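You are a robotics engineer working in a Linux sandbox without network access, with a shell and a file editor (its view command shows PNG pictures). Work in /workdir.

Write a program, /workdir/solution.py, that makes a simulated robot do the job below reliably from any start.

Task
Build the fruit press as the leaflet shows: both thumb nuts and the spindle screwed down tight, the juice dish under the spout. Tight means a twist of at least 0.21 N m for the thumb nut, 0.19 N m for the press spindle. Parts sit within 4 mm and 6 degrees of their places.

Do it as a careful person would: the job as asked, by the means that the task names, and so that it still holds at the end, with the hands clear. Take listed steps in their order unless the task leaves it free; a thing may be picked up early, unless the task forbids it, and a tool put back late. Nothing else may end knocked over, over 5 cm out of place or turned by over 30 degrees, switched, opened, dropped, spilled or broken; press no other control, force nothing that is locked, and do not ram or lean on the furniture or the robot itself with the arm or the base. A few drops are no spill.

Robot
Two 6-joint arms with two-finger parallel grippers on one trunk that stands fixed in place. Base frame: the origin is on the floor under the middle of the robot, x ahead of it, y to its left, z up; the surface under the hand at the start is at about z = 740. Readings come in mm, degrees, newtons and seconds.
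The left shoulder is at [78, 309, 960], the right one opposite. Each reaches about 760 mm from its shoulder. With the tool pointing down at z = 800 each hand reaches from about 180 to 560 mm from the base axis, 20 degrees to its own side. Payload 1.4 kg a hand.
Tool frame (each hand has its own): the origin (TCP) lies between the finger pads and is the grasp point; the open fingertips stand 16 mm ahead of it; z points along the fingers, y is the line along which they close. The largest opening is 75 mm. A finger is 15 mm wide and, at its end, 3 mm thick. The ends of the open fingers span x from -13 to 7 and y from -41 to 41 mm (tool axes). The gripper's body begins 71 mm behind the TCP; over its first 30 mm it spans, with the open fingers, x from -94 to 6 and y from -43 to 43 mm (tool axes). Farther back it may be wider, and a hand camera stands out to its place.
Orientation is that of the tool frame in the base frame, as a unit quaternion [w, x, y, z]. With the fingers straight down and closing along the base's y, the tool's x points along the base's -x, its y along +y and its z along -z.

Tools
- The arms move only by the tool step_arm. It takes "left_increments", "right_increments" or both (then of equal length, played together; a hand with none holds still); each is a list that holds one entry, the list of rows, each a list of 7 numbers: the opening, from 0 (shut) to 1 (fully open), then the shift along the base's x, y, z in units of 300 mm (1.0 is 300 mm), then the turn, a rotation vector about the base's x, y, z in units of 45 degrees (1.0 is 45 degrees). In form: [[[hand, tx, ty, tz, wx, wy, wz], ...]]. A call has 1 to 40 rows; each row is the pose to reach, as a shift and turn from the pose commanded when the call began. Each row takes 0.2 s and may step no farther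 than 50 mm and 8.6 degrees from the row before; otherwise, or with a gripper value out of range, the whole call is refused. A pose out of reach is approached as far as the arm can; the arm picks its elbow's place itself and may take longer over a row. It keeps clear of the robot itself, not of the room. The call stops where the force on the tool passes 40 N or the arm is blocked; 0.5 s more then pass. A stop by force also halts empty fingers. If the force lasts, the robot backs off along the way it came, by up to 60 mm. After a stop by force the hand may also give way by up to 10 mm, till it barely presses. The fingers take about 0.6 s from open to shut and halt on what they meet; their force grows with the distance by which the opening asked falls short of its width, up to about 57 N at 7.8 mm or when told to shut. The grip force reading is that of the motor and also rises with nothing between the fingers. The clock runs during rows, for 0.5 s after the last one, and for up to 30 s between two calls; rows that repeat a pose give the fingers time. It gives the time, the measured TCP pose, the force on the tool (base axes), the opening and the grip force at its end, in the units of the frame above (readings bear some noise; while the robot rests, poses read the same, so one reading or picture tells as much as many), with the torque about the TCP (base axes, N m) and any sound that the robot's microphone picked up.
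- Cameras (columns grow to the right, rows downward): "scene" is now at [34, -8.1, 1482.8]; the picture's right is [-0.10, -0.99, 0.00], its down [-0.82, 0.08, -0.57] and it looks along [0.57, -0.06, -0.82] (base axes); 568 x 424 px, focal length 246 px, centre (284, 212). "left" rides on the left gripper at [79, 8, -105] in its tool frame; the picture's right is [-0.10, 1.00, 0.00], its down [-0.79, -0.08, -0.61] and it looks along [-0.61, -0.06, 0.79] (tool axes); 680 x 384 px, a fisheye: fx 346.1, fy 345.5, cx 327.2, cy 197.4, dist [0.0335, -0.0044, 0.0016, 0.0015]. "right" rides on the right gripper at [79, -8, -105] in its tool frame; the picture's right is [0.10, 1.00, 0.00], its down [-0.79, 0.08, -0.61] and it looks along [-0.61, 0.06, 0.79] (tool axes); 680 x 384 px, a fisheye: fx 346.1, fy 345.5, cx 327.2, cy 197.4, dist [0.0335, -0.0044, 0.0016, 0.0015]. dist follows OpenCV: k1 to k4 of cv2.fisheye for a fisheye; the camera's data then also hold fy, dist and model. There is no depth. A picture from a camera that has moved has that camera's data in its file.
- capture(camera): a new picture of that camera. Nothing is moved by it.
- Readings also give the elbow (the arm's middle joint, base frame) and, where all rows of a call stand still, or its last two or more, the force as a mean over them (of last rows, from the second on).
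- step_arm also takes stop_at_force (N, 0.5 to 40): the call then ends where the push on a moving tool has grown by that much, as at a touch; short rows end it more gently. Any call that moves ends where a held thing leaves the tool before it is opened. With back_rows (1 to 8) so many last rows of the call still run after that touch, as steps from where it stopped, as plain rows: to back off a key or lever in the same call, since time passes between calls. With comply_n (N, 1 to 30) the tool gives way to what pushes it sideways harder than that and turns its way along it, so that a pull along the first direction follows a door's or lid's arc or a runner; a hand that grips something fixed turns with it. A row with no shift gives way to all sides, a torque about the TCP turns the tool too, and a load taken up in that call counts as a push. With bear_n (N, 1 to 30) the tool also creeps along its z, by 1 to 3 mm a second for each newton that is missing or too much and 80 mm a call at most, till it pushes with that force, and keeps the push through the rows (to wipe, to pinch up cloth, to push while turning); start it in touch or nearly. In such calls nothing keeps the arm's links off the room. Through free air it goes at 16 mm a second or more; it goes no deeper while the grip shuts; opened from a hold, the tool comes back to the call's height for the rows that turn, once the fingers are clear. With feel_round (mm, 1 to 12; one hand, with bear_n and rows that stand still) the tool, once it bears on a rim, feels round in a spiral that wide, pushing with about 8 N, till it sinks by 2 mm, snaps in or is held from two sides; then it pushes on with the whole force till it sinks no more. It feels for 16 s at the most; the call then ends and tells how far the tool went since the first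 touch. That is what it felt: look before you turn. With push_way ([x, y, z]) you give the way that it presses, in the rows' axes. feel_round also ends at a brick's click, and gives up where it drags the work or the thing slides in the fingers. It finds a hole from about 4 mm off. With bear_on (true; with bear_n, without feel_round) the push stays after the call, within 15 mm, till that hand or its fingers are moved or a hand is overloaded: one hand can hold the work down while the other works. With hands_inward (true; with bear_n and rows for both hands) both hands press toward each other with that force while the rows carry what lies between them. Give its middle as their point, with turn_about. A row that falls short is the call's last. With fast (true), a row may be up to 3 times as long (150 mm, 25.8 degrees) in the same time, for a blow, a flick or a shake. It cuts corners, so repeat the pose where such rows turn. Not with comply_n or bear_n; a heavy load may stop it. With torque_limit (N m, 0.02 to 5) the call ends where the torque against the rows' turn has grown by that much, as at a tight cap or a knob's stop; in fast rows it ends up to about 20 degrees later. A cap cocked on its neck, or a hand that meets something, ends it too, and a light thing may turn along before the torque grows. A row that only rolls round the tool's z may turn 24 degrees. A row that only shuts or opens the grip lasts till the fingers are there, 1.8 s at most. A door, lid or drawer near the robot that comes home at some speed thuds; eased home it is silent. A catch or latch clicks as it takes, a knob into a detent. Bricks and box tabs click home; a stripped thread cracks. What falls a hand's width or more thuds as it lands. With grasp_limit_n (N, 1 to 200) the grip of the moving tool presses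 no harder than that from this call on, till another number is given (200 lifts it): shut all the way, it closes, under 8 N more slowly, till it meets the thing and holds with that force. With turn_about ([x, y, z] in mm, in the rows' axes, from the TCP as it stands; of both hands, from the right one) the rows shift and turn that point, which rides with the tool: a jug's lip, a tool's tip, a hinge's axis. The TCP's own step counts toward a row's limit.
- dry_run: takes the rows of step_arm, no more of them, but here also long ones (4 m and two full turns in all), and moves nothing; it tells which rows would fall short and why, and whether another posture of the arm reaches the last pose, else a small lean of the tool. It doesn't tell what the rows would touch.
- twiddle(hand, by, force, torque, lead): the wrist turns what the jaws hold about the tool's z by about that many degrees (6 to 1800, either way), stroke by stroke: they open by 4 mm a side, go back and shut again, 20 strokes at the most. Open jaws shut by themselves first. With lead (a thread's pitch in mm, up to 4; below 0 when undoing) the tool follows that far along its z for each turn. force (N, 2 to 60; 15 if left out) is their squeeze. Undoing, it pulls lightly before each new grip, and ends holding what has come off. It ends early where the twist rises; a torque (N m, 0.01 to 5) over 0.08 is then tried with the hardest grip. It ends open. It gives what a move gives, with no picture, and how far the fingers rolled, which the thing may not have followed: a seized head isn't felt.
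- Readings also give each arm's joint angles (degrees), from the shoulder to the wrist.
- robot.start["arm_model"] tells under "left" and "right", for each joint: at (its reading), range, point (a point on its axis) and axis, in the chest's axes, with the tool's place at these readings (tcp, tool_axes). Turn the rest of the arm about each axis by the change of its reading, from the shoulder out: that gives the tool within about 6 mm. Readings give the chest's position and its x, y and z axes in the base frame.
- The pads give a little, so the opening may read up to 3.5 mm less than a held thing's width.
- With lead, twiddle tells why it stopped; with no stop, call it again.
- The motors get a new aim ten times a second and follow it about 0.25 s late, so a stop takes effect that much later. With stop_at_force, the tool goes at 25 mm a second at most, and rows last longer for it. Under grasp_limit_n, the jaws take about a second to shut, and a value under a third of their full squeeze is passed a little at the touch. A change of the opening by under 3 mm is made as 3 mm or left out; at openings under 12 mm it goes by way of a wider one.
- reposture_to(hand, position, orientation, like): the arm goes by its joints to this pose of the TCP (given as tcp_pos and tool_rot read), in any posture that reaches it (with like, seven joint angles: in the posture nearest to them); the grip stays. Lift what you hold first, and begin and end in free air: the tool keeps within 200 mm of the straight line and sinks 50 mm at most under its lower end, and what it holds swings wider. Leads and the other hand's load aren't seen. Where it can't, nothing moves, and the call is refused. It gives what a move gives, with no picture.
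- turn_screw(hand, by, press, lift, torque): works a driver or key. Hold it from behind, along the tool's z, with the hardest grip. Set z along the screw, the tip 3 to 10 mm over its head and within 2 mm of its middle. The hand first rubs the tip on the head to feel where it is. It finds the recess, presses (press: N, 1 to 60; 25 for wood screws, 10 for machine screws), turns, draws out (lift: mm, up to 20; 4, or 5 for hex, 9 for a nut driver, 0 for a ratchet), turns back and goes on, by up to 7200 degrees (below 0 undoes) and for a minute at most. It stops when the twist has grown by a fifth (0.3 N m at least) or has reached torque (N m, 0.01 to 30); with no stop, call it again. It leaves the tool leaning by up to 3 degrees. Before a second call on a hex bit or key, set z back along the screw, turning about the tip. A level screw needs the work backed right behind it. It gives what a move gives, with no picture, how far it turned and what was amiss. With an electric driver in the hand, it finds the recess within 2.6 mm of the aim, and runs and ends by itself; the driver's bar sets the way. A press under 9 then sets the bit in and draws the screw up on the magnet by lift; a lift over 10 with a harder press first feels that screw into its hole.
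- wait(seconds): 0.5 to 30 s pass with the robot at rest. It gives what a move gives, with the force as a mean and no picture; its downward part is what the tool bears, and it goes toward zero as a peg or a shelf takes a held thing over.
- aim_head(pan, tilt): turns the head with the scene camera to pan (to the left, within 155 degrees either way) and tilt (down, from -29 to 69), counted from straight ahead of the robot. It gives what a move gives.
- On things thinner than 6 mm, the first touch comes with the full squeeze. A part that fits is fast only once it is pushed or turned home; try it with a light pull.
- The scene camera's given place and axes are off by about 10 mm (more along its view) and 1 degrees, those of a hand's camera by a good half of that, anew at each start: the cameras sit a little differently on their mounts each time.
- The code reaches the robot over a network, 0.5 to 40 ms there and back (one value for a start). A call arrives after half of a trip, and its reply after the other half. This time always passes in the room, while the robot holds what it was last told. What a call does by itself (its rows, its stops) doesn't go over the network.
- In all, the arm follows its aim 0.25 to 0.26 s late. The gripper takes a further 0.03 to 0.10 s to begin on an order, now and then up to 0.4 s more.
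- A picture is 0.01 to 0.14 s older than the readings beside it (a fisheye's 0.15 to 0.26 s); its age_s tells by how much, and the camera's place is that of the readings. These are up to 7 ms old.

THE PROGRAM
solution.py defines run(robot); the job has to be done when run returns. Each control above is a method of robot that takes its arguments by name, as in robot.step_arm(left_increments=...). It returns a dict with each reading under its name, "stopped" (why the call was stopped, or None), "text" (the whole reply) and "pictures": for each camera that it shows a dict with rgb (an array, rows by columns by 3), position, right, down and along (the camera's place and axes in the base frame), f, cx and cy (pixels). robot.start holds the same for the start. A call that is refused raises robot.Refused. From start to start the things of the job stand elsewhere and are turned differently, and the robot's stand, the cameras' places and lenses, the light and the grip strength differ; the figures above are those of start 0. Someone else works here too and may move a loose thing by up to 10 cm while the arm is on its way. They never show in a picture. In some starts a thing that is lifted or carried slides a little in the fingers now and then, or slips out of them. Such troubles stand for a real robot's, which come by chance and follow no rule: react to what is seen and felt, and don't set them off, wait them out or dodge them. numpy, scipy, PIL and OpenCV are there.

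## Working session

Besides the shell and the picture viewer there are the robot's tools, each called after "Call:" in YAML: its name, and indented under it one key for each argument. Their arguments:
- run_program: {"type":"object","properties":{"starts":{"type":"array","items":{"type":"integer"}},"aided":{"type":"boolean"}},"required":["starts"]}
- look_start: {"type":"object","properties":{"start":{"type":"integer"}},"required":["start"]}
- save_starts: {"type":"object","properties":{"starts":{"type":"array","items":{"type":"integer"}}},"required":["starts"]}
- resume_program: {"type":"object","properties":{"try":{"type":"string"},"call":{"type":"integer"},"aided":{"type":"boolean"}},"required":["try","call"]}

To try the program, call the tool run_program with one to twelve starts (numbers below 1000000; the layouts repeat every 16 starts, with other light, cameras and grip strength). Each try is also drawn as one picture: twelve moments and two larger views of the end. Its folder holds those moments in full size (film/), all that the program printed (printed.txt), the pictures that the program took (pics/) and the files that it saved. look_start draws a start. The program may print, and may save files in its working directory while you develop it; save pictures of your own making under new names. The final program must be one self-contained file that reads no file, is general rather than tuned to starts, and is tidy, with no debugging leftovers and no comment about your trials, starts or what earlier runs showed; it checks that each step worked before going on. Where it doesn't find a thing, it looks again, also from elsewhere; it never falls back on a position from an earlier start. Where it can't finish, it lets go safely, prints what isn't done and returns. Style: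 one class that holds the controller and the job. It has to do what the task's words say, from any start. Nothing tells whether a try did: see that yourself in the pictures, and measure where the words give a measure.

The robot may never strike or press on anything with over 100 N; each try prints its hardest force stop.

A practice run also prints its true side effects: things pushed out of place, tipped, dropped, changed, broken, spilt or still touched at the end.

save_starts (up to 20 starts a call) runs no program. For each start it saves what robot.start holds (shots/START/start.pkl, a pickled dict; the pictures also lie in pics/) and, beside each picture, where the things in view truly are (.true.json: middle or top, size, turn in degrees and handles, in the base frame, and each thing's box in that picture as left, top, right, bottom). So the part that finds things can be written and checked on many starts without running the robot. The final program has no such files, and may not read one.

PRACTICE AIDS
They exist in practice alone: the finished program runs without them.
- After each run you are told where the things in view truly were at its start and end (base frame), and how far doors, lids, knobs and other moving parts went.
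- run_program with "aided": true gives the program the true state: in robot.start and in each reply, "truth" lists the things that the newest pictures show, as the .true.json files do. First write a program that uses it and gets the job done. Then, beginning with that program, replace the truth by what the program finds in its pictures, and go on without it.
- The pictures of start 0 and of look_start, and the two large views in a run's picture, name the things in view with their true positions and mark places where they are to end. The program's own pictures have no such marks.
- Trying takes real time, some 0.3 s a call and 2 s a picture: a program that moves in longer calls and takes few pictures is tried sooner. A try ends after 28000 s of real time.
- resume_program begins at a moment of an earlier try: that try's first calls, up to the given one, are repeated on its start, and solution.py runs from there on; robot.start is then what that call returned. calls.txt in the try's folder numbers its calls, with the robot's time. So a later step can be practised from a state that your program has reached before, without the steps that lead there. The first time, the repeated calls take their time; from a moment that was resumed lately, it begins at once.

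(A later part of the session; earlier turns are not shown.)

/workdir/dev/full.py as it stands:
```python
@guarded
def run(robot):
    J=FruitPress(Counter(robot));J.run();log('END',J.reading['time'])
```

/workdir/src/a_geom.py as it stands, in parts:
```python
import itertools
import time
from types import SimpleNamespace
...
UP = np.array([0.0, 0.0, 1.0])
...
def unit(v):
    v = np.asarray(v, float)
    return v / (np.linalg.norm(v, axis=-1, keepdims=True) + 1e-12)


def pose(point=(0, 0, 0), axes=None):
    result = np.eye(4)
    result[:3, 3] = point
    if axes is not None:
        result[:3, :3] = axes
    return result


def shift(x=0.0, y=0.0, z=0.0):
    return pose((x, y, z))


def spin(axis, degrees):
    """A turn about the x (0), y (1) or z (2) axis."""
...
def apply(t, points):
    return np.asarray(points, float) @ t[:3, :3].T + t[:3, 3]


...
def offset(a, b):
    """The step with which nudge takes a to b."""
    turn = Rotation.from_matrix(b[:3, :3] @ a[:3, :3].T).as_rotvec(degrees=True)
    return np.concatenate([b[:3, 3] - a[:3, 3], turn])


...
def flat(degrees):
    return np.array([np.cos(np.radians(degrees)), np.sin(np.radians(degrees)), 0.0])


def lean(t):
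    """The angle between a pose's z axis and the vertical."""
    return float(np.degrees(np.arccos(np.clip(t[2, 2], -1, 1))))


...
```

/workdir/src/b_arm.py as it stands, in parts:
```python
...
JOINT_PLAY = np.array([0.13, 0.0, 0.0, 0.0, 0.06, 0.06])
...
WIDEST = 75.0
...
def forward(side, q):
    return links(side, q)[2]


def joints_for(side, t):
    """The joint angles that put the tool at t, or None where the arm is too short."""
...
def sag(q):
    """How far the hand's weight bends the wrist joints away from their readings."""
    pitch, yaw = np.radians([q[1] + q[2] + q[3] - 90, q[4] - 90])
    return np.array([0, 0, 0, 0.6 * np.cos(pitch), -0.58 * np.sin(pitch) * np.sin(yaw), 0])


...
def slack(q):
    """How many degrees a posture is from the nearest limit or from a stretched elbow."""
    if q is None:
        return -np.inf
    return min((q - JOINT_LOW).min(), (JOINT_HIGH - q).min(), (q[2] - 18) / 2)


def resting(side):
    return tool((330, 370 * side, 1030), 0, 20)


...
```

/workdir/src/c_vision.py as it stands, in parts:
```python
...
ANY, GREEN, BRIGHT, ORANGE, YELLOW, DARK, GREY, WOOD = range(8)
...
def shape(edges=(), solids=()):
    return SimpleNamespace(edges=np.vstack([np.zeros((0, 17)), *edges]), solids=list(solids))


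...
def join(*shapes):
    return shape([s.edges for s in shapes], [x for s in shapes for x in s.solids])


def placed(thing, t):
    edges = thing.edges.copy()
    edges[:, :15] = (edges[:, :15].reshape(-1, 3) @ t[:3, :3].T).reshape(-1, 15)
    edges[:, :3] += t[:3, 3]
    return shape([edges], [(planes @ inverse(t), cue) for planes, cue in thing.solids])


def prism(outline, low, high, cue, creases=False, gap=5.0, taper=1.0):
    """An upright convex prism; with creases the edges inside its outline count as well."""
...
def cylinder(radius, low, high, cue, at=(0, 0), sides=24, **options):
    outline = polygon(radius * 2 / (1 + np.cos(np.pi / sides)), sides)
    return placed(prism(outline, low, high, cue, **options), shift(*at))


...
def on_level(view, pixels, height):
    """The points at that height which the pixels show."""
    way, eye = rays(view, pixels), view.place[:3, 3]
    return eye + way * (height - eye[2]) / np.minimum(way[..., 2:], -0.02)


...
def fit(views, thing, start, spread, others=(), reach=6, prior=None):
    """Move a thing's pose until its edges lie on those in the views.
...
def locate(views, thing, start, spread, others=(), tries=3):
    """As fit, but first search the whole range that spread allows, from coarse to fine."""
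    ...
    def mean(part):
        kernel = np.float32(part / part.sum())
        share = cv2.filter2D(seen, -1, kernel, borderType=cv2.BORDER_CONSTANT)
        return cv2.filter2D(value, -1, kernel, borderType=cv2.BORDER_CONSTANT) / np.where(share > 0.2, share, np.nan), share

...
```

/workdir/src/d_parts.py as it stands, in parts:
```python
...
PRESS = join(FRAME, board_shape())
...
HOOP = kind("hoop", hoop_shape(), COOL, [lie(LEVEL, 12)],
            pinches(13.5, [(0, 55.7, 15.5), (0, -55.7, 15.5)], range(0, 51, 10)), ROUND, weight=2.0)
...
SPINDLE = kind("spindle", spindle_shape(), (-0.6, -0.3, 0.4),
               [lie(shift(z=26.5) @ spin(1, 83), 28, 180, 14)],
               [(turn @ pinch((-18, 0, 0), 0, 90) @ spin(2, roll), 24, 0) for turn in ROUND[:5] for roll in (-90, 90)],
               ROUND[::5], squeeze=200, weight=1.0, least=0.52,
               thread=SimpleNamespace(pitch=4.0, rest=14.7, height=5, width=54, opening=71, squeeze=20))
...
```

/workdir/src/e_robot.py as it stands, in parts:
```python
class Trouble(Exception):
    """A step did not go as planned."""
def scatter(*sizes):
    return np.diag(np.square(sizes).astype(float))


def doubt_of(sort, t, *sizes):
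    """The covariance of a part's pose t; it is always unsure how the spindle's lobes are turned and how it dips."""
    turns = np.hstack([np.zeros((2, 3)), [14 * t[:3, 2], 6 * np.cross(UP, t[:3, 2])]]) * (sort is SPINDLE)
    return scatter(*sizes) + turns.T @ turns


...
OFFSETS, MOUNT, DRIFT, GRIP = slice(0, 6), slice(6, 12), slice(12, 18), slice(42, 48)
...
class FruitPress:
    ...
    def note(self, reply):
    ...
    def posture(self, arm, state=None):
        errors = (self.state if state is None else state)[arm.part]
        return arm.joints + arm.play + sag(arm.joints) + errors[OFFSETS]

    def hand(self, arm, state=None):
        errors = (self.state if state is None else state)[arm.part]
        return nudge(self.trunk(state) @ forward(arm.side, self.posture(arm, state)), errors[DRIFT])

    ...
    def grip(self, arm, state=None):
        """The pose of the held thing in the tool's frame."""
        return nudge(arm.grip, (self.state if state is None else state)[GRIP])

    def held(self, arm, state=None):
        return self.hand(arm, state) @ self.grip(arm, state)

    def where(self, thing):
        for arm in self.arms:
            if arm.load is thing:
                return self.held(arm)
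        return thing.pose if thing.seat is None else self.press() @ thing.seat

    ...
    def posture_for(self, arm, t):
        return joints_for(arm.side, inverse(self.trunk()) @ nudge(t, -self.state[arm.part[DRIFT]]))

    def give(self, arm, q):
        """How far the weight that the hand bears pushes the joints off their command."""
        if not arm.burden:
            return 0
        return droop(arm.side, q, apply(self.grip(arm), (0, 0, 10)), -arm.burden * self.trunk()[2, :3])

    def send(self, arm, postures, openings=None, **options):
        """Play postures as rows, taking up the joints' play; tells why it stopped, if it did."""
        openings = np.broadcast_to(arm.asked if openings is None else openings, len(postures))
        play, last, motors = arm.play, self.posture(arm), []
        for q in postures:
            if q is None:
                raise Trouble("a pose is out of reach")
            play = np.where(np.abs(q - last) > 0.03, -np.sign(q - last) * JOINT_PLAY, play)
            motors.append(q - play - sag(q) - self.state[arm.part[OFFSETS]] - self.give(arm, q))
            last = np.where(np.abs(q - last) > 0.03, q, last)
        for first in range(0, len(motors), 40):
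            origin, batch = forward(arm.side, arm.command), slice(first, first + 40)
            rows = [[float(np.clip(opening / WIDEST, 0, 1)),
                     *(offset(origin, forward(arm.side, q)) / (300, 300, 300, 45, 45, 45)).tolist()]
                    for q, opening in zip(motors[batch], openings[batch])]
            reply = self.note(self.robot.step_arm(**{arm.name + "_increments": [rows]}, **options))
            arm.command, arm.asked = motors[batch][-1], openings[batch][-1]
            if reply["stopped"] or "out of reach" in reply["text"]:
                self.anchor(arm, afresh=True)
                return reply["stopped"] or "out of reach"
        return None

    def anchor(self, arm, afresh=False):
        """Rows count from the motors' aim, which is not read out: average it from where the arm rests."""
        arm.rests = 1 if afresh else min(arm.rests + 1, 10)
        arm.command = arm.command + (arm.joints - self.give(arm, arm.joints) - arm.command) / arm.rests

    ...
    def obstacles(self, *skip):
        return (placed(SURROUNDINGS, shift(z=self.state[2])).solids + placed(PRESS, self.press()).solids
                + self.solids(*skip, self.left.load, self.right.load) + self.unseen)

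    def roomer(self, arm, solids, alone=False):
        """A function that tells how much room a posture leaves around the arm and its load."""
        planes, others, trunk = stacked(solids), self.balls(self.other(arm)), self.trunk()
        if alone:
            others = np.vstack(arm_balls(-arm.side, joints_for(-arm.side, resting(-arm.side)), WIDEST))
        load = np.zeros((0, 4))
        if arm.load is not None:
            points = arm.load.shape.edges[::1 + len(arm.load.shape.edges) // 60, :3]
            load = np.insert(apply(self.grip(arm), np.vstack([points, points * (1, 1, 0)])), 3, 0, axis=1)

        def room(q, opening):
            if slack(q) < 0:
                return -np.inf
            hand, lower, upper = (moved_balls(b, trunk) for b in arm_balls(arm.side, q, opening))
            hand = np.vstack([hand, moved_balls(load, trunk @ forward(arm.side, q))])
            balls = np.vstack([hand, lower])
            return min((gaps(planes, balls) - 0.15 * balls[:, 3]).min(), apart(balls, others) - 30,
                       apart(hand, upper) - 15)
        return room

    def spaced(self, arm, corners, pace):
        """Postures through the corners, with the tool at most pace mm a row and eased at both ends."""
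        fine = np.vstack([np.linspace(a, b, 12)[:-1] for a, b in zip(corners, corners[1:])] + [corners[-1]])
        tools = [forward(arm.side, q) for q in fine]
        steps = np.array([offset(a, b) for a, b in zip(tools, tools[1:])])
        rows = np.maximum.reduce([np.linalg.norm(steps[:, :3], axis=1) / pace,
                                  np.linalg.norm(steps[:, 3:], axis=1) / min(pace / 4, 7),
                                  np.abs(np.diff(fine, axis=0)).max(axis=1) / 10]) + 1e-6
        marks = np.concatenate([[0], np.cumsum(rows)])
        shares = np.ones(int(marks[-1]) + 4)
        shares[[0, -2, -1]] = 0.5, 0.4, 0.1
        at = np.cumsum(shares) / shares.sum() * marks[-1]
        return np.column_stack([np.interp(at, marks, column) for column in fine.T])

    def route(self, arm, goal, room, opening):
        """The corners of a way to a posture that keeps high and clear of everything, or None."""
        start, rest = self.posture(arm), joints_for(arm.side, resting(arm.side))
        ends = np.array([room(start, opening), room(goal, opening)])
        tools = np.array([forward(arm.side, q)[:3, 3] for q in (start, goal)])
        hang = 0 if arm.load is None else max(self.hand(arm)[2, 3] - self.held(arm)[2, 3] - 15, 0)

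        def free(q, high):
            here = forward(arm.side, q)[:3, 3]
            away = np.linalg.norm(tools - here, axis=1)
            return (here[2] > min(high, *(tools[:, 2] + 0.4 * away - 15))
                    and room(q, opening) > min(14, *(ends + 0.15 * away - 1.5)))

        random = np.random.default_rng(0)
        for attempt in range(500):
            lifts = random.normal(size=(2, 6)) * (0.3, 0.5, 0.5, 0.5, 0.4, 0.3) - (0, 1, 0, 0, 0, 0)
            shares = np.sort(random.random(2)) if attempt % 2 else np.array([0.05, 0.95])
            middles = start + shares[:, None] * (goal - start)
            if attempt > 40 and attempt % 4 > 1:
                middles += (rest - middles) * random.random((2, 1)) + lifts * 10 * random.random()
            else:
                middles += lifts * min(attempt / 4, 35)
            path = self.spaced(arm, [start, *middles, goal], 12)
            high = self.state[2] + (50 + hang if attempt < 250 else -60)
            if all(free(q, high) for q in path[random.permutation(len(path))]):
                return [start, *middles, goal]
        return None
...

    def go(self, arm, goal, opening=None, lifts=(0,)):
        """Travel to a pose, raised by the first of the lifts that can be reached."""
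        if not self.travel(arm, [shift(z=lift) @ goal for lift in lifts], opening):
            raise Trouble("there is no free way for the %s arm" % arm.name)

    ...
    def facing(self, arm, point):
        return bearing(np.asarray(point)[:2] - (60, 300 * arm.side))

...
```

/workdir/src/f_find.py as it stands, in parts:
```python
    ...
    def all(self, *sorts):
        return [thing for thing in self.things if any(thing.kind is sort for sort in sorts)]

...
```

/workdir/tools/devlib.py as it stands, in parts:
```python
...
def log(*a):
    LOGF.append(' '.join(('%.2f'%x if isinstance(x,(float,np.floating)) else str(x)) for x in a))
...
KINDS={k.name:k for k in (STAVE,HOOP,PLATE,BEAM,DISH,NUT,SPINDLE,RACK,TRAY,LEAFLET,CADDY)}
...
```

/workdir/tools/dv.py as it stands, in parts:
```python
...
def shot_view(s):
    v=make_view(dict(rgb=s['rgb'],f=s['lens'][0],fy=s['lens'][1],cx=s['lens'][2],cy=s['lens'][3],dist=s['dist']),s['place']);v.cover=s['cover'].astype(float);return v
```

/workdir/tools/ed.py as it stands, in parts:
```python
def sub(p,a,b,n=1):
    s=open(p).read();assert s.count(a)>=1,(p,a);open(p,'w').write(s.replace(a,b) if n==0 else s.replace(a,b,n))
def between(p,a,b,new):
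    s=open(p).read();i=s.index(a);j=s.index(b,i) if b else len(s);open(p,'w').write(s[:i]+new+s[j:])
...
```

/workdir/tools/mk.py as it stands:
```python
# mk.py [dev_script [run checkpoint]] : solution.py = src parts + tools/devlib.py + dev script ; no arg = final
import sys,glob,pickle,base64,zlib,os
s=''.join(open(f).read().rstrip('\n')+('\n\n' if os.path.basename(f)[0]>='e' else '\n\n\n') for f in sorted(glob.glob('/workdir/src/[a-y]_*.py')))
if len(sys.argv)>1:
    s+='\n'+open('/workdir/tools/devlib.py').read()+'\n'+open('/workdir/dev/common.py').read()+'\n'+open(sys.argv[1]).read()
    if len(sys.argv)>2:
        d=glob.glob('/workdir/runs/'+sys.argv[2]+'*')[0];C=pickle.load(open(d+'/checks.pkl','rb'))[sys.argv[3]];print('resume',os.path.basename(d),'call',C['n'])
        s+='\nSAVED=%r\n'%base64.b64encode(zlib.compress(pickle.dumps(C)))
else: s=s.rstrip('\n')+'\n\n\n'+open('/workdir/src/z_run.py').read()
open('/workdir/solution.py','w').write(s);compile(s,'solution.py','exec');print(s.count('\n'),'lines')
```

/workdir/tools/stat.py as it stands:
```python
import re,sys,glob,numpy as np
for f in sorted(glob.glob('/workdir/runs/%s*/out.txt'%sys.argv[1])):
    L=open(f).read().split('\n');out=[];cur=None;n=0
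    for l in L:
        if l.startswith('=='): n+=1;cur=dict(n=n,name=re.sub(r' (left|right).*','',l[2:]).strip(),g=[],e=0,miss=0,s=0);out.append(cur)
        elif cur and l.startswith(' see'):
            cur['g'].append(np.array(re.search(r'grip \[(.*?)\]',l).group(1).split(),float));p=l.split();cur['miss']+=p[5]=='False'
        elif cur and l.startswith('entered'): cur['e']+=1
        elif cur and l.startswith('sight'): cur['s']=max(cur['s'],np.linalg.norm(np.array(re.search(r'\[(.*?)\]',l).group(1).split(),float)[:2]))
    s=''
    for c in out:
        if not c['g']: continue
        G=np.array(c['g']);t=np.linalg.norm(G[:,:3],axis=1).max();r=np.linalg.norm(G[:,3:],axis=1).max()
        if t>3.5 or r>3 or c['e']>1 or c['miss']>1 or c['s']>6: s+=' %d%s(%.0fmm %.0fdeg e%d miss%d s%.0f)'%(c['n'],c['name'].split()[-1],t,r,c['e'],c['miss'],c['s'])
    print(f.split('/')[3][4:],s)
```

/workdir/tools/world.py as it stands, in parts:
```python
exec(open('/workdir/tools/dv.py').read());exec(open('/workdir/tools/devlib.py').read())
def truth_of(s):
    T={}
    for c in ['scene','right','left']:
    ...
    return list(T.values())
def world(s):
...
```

View /workdir/view/a.png

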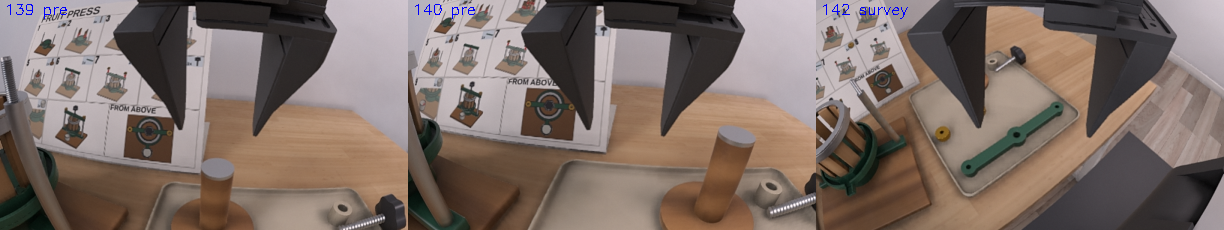

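```bash
cd /workdir
cat tools/ed.py; cat > /tmp/e1.py <<'E'
exec(open('tools/ed.py').read())
# --- send: bridge long steps
sub(E,'''        play, last, motors = arm.play, self.posture(arm), []
        for q in postures:
            if q is None:
                raise Trouble("a pose is out of reach")
            play = np.where(np.abs(q - last) > 0.03, -np.sign(q - last) * JOINT_PLAY, play)
            motors.append(q - play - sag(q) - self.state[arm.part[OFFSETS]] - self.give(arm, q))
            last = np.where(np.abs(q - last) > 0.03, q, last)
        for first in range(0, len(motors), 40):
            origin, batch = forward(arm.side, arm.command), slice(first, first + 40)
            rows = [[float(np.clip(opening / WIDEST, 0, 1)),
                     *(offset(origin, forward(arm.side, q)) / (300, 300, 300, 45, 45, 45)).tolist()]
                    for q, opening in zip(motors[batch], openings[batch])]
            reply = self.note(self.robot.step_arm(**{arm.name + "_increments": [rows]}, **options))
            arm.command, arm.asked = motors[batch][-1], openings[batch][-1]
''','''        play, last, motors = arm.play, self.posture(arm), [arm.command]
        for q in postures:
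            if q is None:
                raise Trouble("a pose is out of reach")
            play = np.where(np.abs(q - last) > 0.03, -np.sign(q - last) * JOINT_PLAY, play)
            last = np.where(np.abs(q - last) > 0.03, q, last)
            aim = q - play - sag(q) - self.state[arm.part[OFFSETS]] - self.give(arm, q)
            count = np.ceil(strides(arm.side, [motors[-1], aim], 48, 8.3)[0])
            motors += list(np.linspace(motors[-1], aim, int(count) + 1)[1:])
        for first in range(1, len(motors), 40):
            origin, batch = forward(arm.side, arm.command), motors[first:first + 40]
            rows = [[float(np.clip(opening / WIDEST, 0, 1)),
                     *(offset(origin, forward(arm.side, q)) / (300, 300, 300, 45, 45, 45)).tolist()] for q in batch]
            reply = self.note(self.robot.step_arm(**{arm.name + "_increments": [rows]}, **options))
            arm.command, arm.asked = batch[-1], opening
''')
sub(E,'def send(self, arm, postures, openings=None, **options)','def send(self, arm, postures, opening=None, **options)')
sub(E,'        openings = np.broadcast_to(arm.asked if openings is None else openings, len(postures))\n','        opening = arm.asked if opening is None else opening\n')
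sub(B,'def resting(side):','''def strides(side, postures, length, turn):
    """The steps from each posture to the next, in units of the tool's going that far or turning that much."""
    tools = [forward(side, q) for q in postures]
    steps = np.array([offset(a, b) for a, b in zip(tools, tools[1:])])
    return np.maximum(np.linalg.norm(steps[:, :3], axis=1) / length, np.linalg.norm(steps[:, 3:], axis=1) / turn) + 1e-6


def resting(side):''')
sub(E,'''            points = arm.load.shape.edges[::1 + len(arm.load.shape.edges) // 60, :3]
            load = np.insert(apply(self.grip(arm), np.vstack([points, points * (1, 1, 0)])), 3, 0, axis=1)
''','''            points = np.vstack([arm.load.shape.edges[:, :3] * (1, 1, k) for k in (0, 1)])
            points = points[np.unique((points / 7).round(), axis=0, return_index=True)[1]]
            load = np.insert(apply(self.grip(arm), points), 3, 0, axis=1)
''')
between(E,'    def spaced(self','    def go(self, arm, goal','''    def spaced(self, arm, corners, pace):
        """Postures through the corners, eased at both ends; pace(q) is the length of a row there."""
        fine = [corners[0]]
        for a, b in zip(corners, corners[1:]):
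            fine += list(np.linspace(a, b, int(np.abs(b - a).max() / 4) + 2)[1:])
        paces = np.array([pace(q) for q in fine], float)
        paces = np.minimum(paces[1:], paces[:-1])
        rows = np.maximum(strides(arm.side, fine, paces, np.minimum(paces / 4, 7)),
                          np.abs(np.diff(fine, axis=0)).max(axis=1) / 10)
        marks = np.concatenate([[0], np.cumsum(rows)])
        shares = np.ones(int(marks[-1]) + 4)
        shares[[0, -2, -1]] = 0.5, 0.4, 0.1
        at = np.cumsum(shares) / shares.sum() * marks[-1]
        return np.column_stack([np.interp(at, marks, column) for column in np.transpose(fine)])

    def way_out(self, arm, q, room):
        """Postures from q straight out of a narrow place: upward, or else also back towards the arm."""
        t, first = forward(arm.side, q), room(q)
        best = min(first, 18), [q]
        for direction in (UP, unit(UP - t[:3, 2]), unit(UP - 0.5 * flat(self.facing(arm, t[:3, 3])))):
            way = [q]
            while best[0] < 14 and len(way) < 13:
                way = [*way, joints_for(arm.side, shift(*10 * len(way) * direction) @ t)]
                gap = room(way[-1]) if slack(way[-1]) > 1 else -np.inf
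                if gap < min(first, 8) - 1:
                    break
                best = max(best, (gap - 0.2 * len(way), way), key=lambda pair: pair[0])
        return best[1]

    def route(self, arm, goal, room):
        """The corners of a way to a posture that keeps high and clear of everything, or None."""
        out, down = self.way_out(arm, self.posture(arm), room), self.way_out(arm, goal, room)[::-1]
        start, goal, rest = out[-1], down[0], joints_for(arm.side, resting(arm.side))
        ends = np.array([room(start), room(goal)])
        tools = np.array([forward(arm.side, q)[:3, 3] for q in (start, goal)])
        hang = 0 if arm.load is None else max(self.hand(arm)[2, 3] - self.held(arm)[2, 3] - 15, 0)

        def free(q, high, widening):
            here = forward(arm.side, q)[:3, 3]
            away = np.linalg.norm(tools - here, axis=1)
            return (here[2] > min(high, *(tools[:, 2] + 0.4 * away - 15))
                    and room(q) > min(14, *(ends + widening * away - 1.5)))

        random = np.random.default_rng(0)
        for attempt in range(500):
            lifts = random.normal(size=(2, 6)) * (0.3, 0.5, 0.5, 0.5, 0.4, 0.3) - (0, 1, 0, 0, 0, 0)
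            shares = np.sort(random.random(2)) if attempt % 2 else np.array([0.05, 0.95])
            middles = start + shares[:, None] * (goal - start)
            if attempt > 40 and attempt % 4 > 1:
                middles += (rest - middles) * random.random((2, 1)) + lifts * 10 * random.random()
            else:
                middles += lifts * min(attempt / 4, 35)
            path = self.spaced(arm, [start, *middles, goal], lambda q: 12)
            demands = (self.state[2] + 50 + hang, 0.35) if attempt < 250 else (self.state[2] - 60, 0.15)
            if all(free(q, *demands) for q in path[random.permutation(len(path))]):
                return [*out, *middles, *down]
        return None

    def travel(self, arm, goals, opening=None):
        """Go round the obstacles to the first of some poses to which there is a way; tells whether there was one."""
        widest = max(arm.opening, arm.asked if opening is None else opening)
        room = functools.partial(self.roomer(arm, self.obstacles()), opening=widest)
        for t, goal in ((t, self.posture_for(arm, t)) for t in goals):
            corners = slack(goal) > 0 and self.route(arm, goal, room)
            if corners:
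                way = self.spaced(arm, corners, lambda q: np.clip(1.3 * room(q), 8, 40 if arm.load is None else 30))
                if self.send(arm, [*way, goal], opening) or np.linalg.norm((self.hand(arm) - t)[:3, 3]) > 20:
                    raise Trouble("the %s arm was stopped on its way" % arm.name)
                self.anchor(arm)
                return True
            log("no way", arm.name)
        return False

''')
sub(A,'import itertools\n','import functools\nimport itertools\n')
E
python /tmp/e1.py; python tools/mk.py dev/full.py; cat tools/ck.py
```

```text
def sub(p,a,b,n=1):
    s=open(p).read();assert s.count(a)>=1,(p,a);open(p,'w').write(s.replace(a,b) if n==0 else s.replace(a,b,n))
def between(p,a,b,new):
    s=open(p).read();i=s.index(a);j=s.index(b,i) if b else len(s);open(p,'w').write(s[:i]+new+s[j:])
A,B,C,D,E,F,H,G,Jb=['/workdir/src/'+x+'.py' for x in 'a_geom b_arm c_vision d_parts e_robot f_find f_hands g_screws h_job'.split()]
2006 lines
exec(open('/workdir/tools/world.py').read())
def from_check(run,name,start):
    C=pickle.load(open(glob.glob(f'runs/{run}*/checks.pkl')[0],'rb'))[name];J=world(start%16);J.state,J.spread=C['state'],C['spread']
    J.things=[SimpleNamespace(**{**t,'kind':KINDS[t['kind']],'shape':KINDS[t['kind']].shape,'berth':None if t.get('berth') is None else BERTHS[t['berth']]}) for t in C['things']]
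    J.left,J.right=J.arms=[SimpleNamespace(**{**a,'load':None}) for a in C['arms']];return J
```

```bash
cd /workdir && cat tools/dv.py | cut -c1-220; python - <<'E'
import pickle,cv2,numpy as np
S=pickle.load(open('/workdir/runs/040_start41/shots.pkl','rb'));T=pickle.load(open('/workdir/runs/040_start33/shots.pkl','rb'))
def c(s,x,y,r): 
    im=s['rgb'][::-1,::-1];return cv2.resize(im[max(y-r,0):y+r,max(x-r,0):x+r],(400,400),interpolation=cv2.INTER_CUBIC)
g=lambda im:(255*(im/255.)**.55).astype(np.uint8)
cv2.imwrite('/workdir/view/a.png',g(np.hstack([c(S[133],430,305,78),c(S[170],320,295,70),c(T[164],335,235,75),c(S[123],420,230,60)]))[...,::-1])
E
```

```text
# dev utilities on top of src/
import pickle,json,time,sys,glob,os
for _f in sorted(['x']): exec(compile(''.join(open(f).read()+'\n' for f in sorted(glob.glob('/workdir/src/[a-y]_*.py'))),'src','exec'))
np.set_printoptions(precision=2,suppress=True,linewidth=170)
def given(c):
    R=np.array([c['right'],c['down'],c['along']],float).T;u,_,v=np.linalg.svd(R);return pose(c['position'],u@v)
def tcp(r,h): q=r[h+'_tool_rot'];return pose(r[h+'_tcp_pos'],Rotation.from_quat([*q[1:],q[0]]).as_matrix())
def draw(view,items,sc=2,crop=None,others=(),text=''):
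    im=cv2.resize(np.clip(view.rgb,0,255).astype(np.uint8)[:,:,::-1],None,fx=sc,fy=sc,interpolation=cv2.INTER_CUBIC).copy()
    for k,(th,t) in enumerate(items):
        m=match_edges(view,th,t,others,3)
        if m is None: continue
        miss,merit,st=nearest_peaks(m,np.zeros(len(m.index)),1)
        for u,e,s_ in zip(m.pixels,miss,st):
            c=(0,255,255) if abs(e)<1.2 and s_>.3 else (255,0,255)
            cv2.circle(im,tuple(((u+.5)*sc*16-8).round().astype(int).tolist()),int(9*max(1,sc/2)),c,-1,cv2.LINE_AA,4)
    if crop is not None: x0,y0,x1,y1=[int(v*sc) for v in crop];im=im[max(y0,0):y1,max(x0,0):x1]
    if view.dist is not None: im=im[::-1,::-1].copy()
    cv2.putText(im,text,(4,14),0,.5,(255,0,0),1)
    return im
def sheet(ims,cols,out='view/a.png'):
    H=max(i.shape[0] for i in ims);W=max(i.shape[1] for i in ims)
    ims=[cv2.copyMakeBorder(i,0,H-i.shape[0],0,W-i.shape[1],0) for i in ims]
    while len(ims)%cols: ims.append(ims[0]*0)
    cv2.imwrite(out,np.vstack([np.hstack(ims[i:i+cols]) for i in range(0,len(ims),cols)]))
def shot_view(s):
    v=make_view(dict(rgb=s['rgb'],f=s['lens'][0],fy=s['lens'][1],cx=s['lens'][2],cy=s['lens'][3],dist=s['dist']),s['place']);v.cover=s['cover'].astype(float);return v
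```

View /workdir/view/a.png

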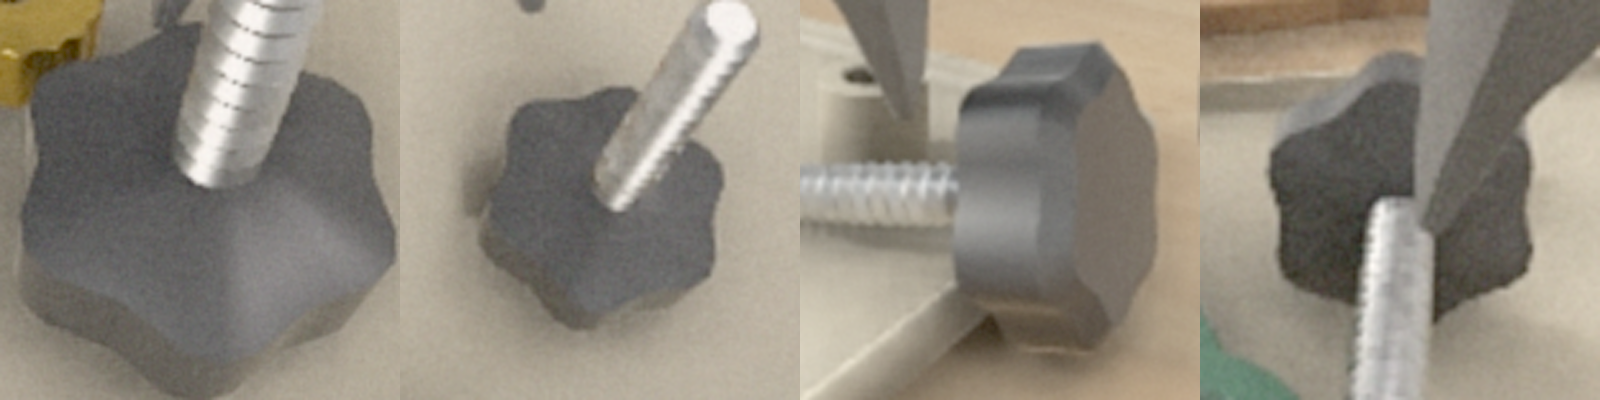

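```bash
cd /workdir && cat > /tmp/sp.py <<'E'
exec(open('/workdir/tools/world.py').read())
data=[]
for st in (32,33,35,41,46):
    S=pickle.load(open(f'runs/040_start{st}/shots.pkl','rb'))
    for i,s in enumerate(S):
        if s['kind']=='spindle' and s['tag'] in('pre','hover') and not(st==33 and i>163) and st!=41: data.append((st,i,shot_view(s),s['held'],placed(PRESS,s['press']).solids))
    if st==41:
        for i in (133,167,168,169,170,194,195):
            v=shot_view(S[i]);data.append((st,i,v,None,[]))
    del S
v=[d[2] for d in data if d[0]==41]
px=np.array([680,384])-1-np.array([320,305]);p=on_level(v[4],px,760)
st=pose(p)@spin(0,180)
f=max((locate(v[1:5],SPINDLE.shape,st@spin(2,a),scatter(6,6,3,1,1,10)) for a in (0,20,40)),key=lambda f:f.count);print(f.share,f.pose[:3,3],lean(f.pose))
data=[(a,i,w,(f.pose if t is None else t),o) for a,i,w,t,o in data]
def model(P):
    rmax,tip,rmin,z0,z1,tp,cone,rs,L=P
    half=[rmin*flat(-30),rmax*flat(-tip),rmax*flat(tip),rmin*flat(30)];bar=np.array(half+[-h for h in half])[:,:2]
    knob=join(prism(bar,-12,z0,DARK,taper=cone),prism(bar,z0,z1,DARK,gap=4),prism(tp*bar,z1,12,DARK,taper=1/tp))
    return join(*(placed(knob,spin(2,t)) for t in (0,60,120)),cylinder(rs,-L,-12,ANY,sides=12,gap=3.5))
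def score(m,refit=False):
    r=[]
    for k,(a,i,w,t,o) in enumerate(data):
        if refit:
            g=locate([w],m,t,doubt_of(SPINDLE,t,2,2,2,3,3,3),o);data[k]=(a,i,w,g.pose,o)
        else: g=fit([w],m,t,scatter(2,2,2,3,3,3),o,reach=3)
        r.append((g.share,g.count))
    return np.array(r)
r=score(SPINDLE.shape,True);print('old',r.mean(0),r[:,0])
P=np.array([26.7,5.5,23,-6,8,.85,.26,4.9,73]);r=score(model(P),True);print('new',r.mean(0),r[:,0]);best=score(model(P))[:,0].mean()
for rnd in range(2):
    for k,d in enumerate([.4,2,.6,1,1,.03,.15,.2,.8]):
        for sg in (1,-1):
            while True:
                Q=P.copy();Q[k]+=sg*d/(1+rnd);s=score(model(Q))[:,0].mean()
                if s>best+.001: best,P=s,Q
                else: break
    r=score(model(P),True);best=score(model(P))[:,0].mean();print(P,r.mean(0),r[:,0],len(model(P).edges),flush=True)
E
time python /tmp/sp.py
```

```text
0.5901960784313726 [ 411.55 -280.23  755.4 ] 179.48763521403677
old [ 0.77 72.  ] [0.8  0.7  0.71 0.87 0.86 0.71 0.67 0.65 0.64 0.63 0.77 0.87 0.9  0.83 0.81 0.52 0.73 0.89 0.75 0.79 0.74 0.89 0.78 0.72 0.8  0.92 0.8  0.75 0.72]
new [ 0.75 83.93] [0.69 0.7  0.65 0.84 0.88 0.64 0.63 0.59 0.71 0.65 0.63 0.85 0.88 0.79 0.7  0.64 0.75 0.96 0.82 0.83 0.78 0.96 0.78 0.69 0.71 0.88 0.88 0.65 0.61]
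[26.7   5.5  23.   -6.    9.    0.85  0.26  5.3  73.  ] [ 0.79 88.55] [0.83 0.78 0.75 0.85 0.9  0.69 0.65 0.51 0.8  0.74 0.74 0.87 0.87 0.75 0.76 0.71 0.75 0.96 0.82 0.78 0.88 0.94 0.79 0.72 0.75 0.91 0.89 0.72 0.68] 906
[26.7   5.5  23.   -6.    8.5   0.83  0.26  5.4  72.6 ] [ 0.8  89.59] [0.82 0.77 0.74 0.86 0.9  0.75 0.7  0.53 0.84 0.73 0.77 0.87 0.86 0.79 0.81 0.74 0.78 0.96 0.89 0.83 0.88 0.93 0.81 0.74 0.76 0.91 0.89 0.69 0.69] 906
real	0m17.317s
user	0m15.516s
sys	0m1.331s
```

```bash
cd /workdir && cat > /tmp/hp.py <<'E'
exec(open('/workdir/tools/world.py').read())
data=[]
for st in (32,35,38,46,37):
    S=pickle.load(open(f'runs/040_start{st}/shots.pkl','rb'))
    L=[(i,s) for i,s in enumerate(S) if s['kind']=='hoop'][:10]
    for i,s in L: data.append((st,i,s['tag'][0]+s['arm'][0],shot_view(s),s['held'],placed(PRESS,s['press']).solids+[x for n,t in s['things'] for x in placed(KINDS[n].shape,t).solids]))
    del S
def model(P,cue=GREY):
    r,z0,z1=P
    return join(HOOP.shape,shape([cylinder(r,z0,z1,cue,sides=36,gap=12).edges]))
def score(m,wide=False):
    r=[]
    for a,i,tag,w,t,o in data:
        g=(locate if wide else fit)([w],m,t,scatter(1.5,1.5,1.5,1,1,.1),o);r.append((g.share,g.count,*offset(t,g.pose)[:3]))
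    return np.array(r)
r0=score(HOOP.shape,True)
P=np.array([63.,.5,12.5]);best=score(model(P))[:,1].mean()
for rnd in range(2):
    for k,d in enumerate([.5,.7,.7]):
        for sg in (1,-1):
            while True:
                Q=P.copy();Q[k]+=sg*d/(1+rnd);s=score(model(Q))[:,1].mean()
                if s>best+.1: best,P=s,Q
                else: break
print(P);r=score(model(P),True);r2=score(model(P,ANY),True)
for d,a,b,c in zip(data,r0,r,r2):
    if d[2] in('hr',) or d[0]==38: print(d[:3],a[:2],b,c[:2])
print(r0.mean(0),r.mean(0),r2.mean(0))
E
time python /tmp/hp.py
```

```text
[62.25  0.5  14.95]
(32, 113, 'hr') [ 0.67 45.  ] [ 0.6  59.   -0.48  0.17 -0.32] [ 0.71 69.  ]
(32, 114, 'hr') [ 0.93 78.  ] [  0.89 104.    -0.41  -0.84   0.14] [  0.91 106.  ]
(35, 113, 'hr') [ 0.87 74.  ] [  0.89 107.     0.08   0.14  -0.13] [  0.89 107.  ]
(35, 114, 'hr') [ 0.48 30.  ] [ 0.51 46.   -0.03  0.45 -0.19] [ 0.59 54.  ]
(35, 117, 'hr') [ 0.54 37.  ] [ 0.53 51.   -0.9  -0.02 -0.24] [ 0.62 60.  ]
(35, 118, 'hr') [ 0.72 56.  ] [ 0.65 70.   -0.17  0.31 -0.09] [ 0.71 77.  ]
(38, 105, 'pl') [ 1. 55.] [ 0.79 85.    0.01  0.08 -0.2 ] [ 0.86 60.  ]
(38, 106, 'pl') [ 0.88 74.  ] [ 0.68 73.    0.01  0.02 -0.06] [ 0.71 77.  ]
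(38, 107, 'hl') [ 0.99 75.  ] [ 0.79 84.   -0.01  0.16  0.16] [ 0.82 88.  ]
(38, 108, 'hr') [ 0.43 33.  ] [ 0.39 41.   -0.   -0.23 -0.93] [ 0.54 57.  ]
(38, 109, 'hr') [0. 0.] [ 0.3  32.    0.21 -0.13  0.  ] [ 0.85 22.  ]
(38, 110, 'hl') [ 0.93 71.  ] [ 0.8  86.    0.01  0.04 -0.09] [ 0.82 89.  ]
(38, 111, 'hl') [ 0.93 71.  ] [ 0.74 79.    0.02 -0.02 -0.1 ] [ 0.82 88.  ]
(38, 112, 'hr') [0. 0.] [ 0.46 13.   -0.   -0.07 -0.36] [ 0.6 64. ]
(38, 113, 'hr') [ 0.39 29.  ] [ 0.36 38.   -0.04 -0.21 -0.65] [ 0.46 49.  ]
(38, 114, 'hl') [ 0.97 74.  ] [ 0.82 88.    0.03  0.1   0.04] [ 0.88 94.  ]
(46, 105, 'hr') [ 0.71 63.  ] [ 0.63 78.    0.22  0.19 -0.2 ] [ 0.73 90.  ]
(46, 106, 'hr') [ 0.39 29.  ] [ 0.32 35.   -0.03  0.11 -0.42] [ 0.52 57.  ]
(37, 120, 'hr') [ 0.41 23.  ] [ 0.39 32.   -0.1   0.83 -0.69] [ 0.57 48.  ]
(37, 121, 'hr') [ 0.7 61. ] [ 0.7  85.   -0.21  0.09 -0.22] [ 0.74 89.  ]
[ 0.75 54.75  0.08  0.13 -0.11] [ 0.68 67.5   0.04  0.11 -0.12] [ 0.74 71.04  0.03  0.15 -0.21]
real	0m12.153s
user	0m11.109s
sys	0m1.008s
```

```bash
cd /workdir && for s in 32 33 41 46 37; do sed -n '/==  hoop/,/==  pressing/p' runs/040_start$s/out.txt | grep -m2 "==  hoop\|^ see" | cut -c1-100; done; cat runs/040_start*/out.txt | awk '/^sight/{if(p) print $2, $(NF-8)" "$0; p=1; next} {p=0}' | grep -o "sight.*\[" | awk '{print $2, $(NF-2), $(NF-1)}' | awk '$2<0.55' | tr '\n' ';'; echo; cat runs/040_start*/out.txt | grep -c "^sight"; grep -h "no way" runs/040_start*/out.txt | sort | uniq -c | head -3
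```

```text
==  hoop left w 13.50 tilt 40.00 pinch [  0. -56.  16.] merits 5.67 1.85 at [0. 0.] t 733.10
 see l True 0.80 24 True 0.65 53 grip [-3.7 -0.1 -2.6 -3.5  0.   3.4] sd [0.5 0.7 0.6] #112
==  hoop left w 13.50 tilt 40.00 pinch [ 0. 56. 16.] merits 5.65 1.39 at [0. 0.] t 752.90
 see l True 0.79 88 True 0.56 45 grip [-3.8 -0.3 -2.3  2.8 -0.6 -2.8] sd [0.9 0.7 0.5] #116
==  hoop left w 13.50 tilt 40.00 pinch [ 0. 56. 16.] merits 6.25 1.57 at [0. 0.] t 690.90
 see l True 0.64 35 True 0.63 51 grip [-2.   0.3  1.9  1.9 -2.  -2.4] sd [0.5 0.8 0.5] #107
==  hoop left w 13.50 tilt 40.00 pinch [ 0. 56. 16.] merits 5.54 1.63 at [0. 0.] t 680.40
 see l True 0.59 39 False 0.31 26 grip [0. 0. 0. 0. 0. 0.] sd [2.2 1.7 2.5]
==  hoop left w 13.50 tilt 30.00 pinch [  0. -56.  16.] merits 5.87 1.35 at [0. 0.] t 798.70
 see l True 0.80 105 True 0.80 66 grip [-3.2 -0.1 -2.3 -2.4 -0.7  2. ] sd [0.5 0.3 0.5] #119
spindle 0.29 24;stave 0.47 8;pressing 0.06 5;stave 0.40 2;stave 0.40 4;spindle 0.00 0;
248
      1 no way right
```

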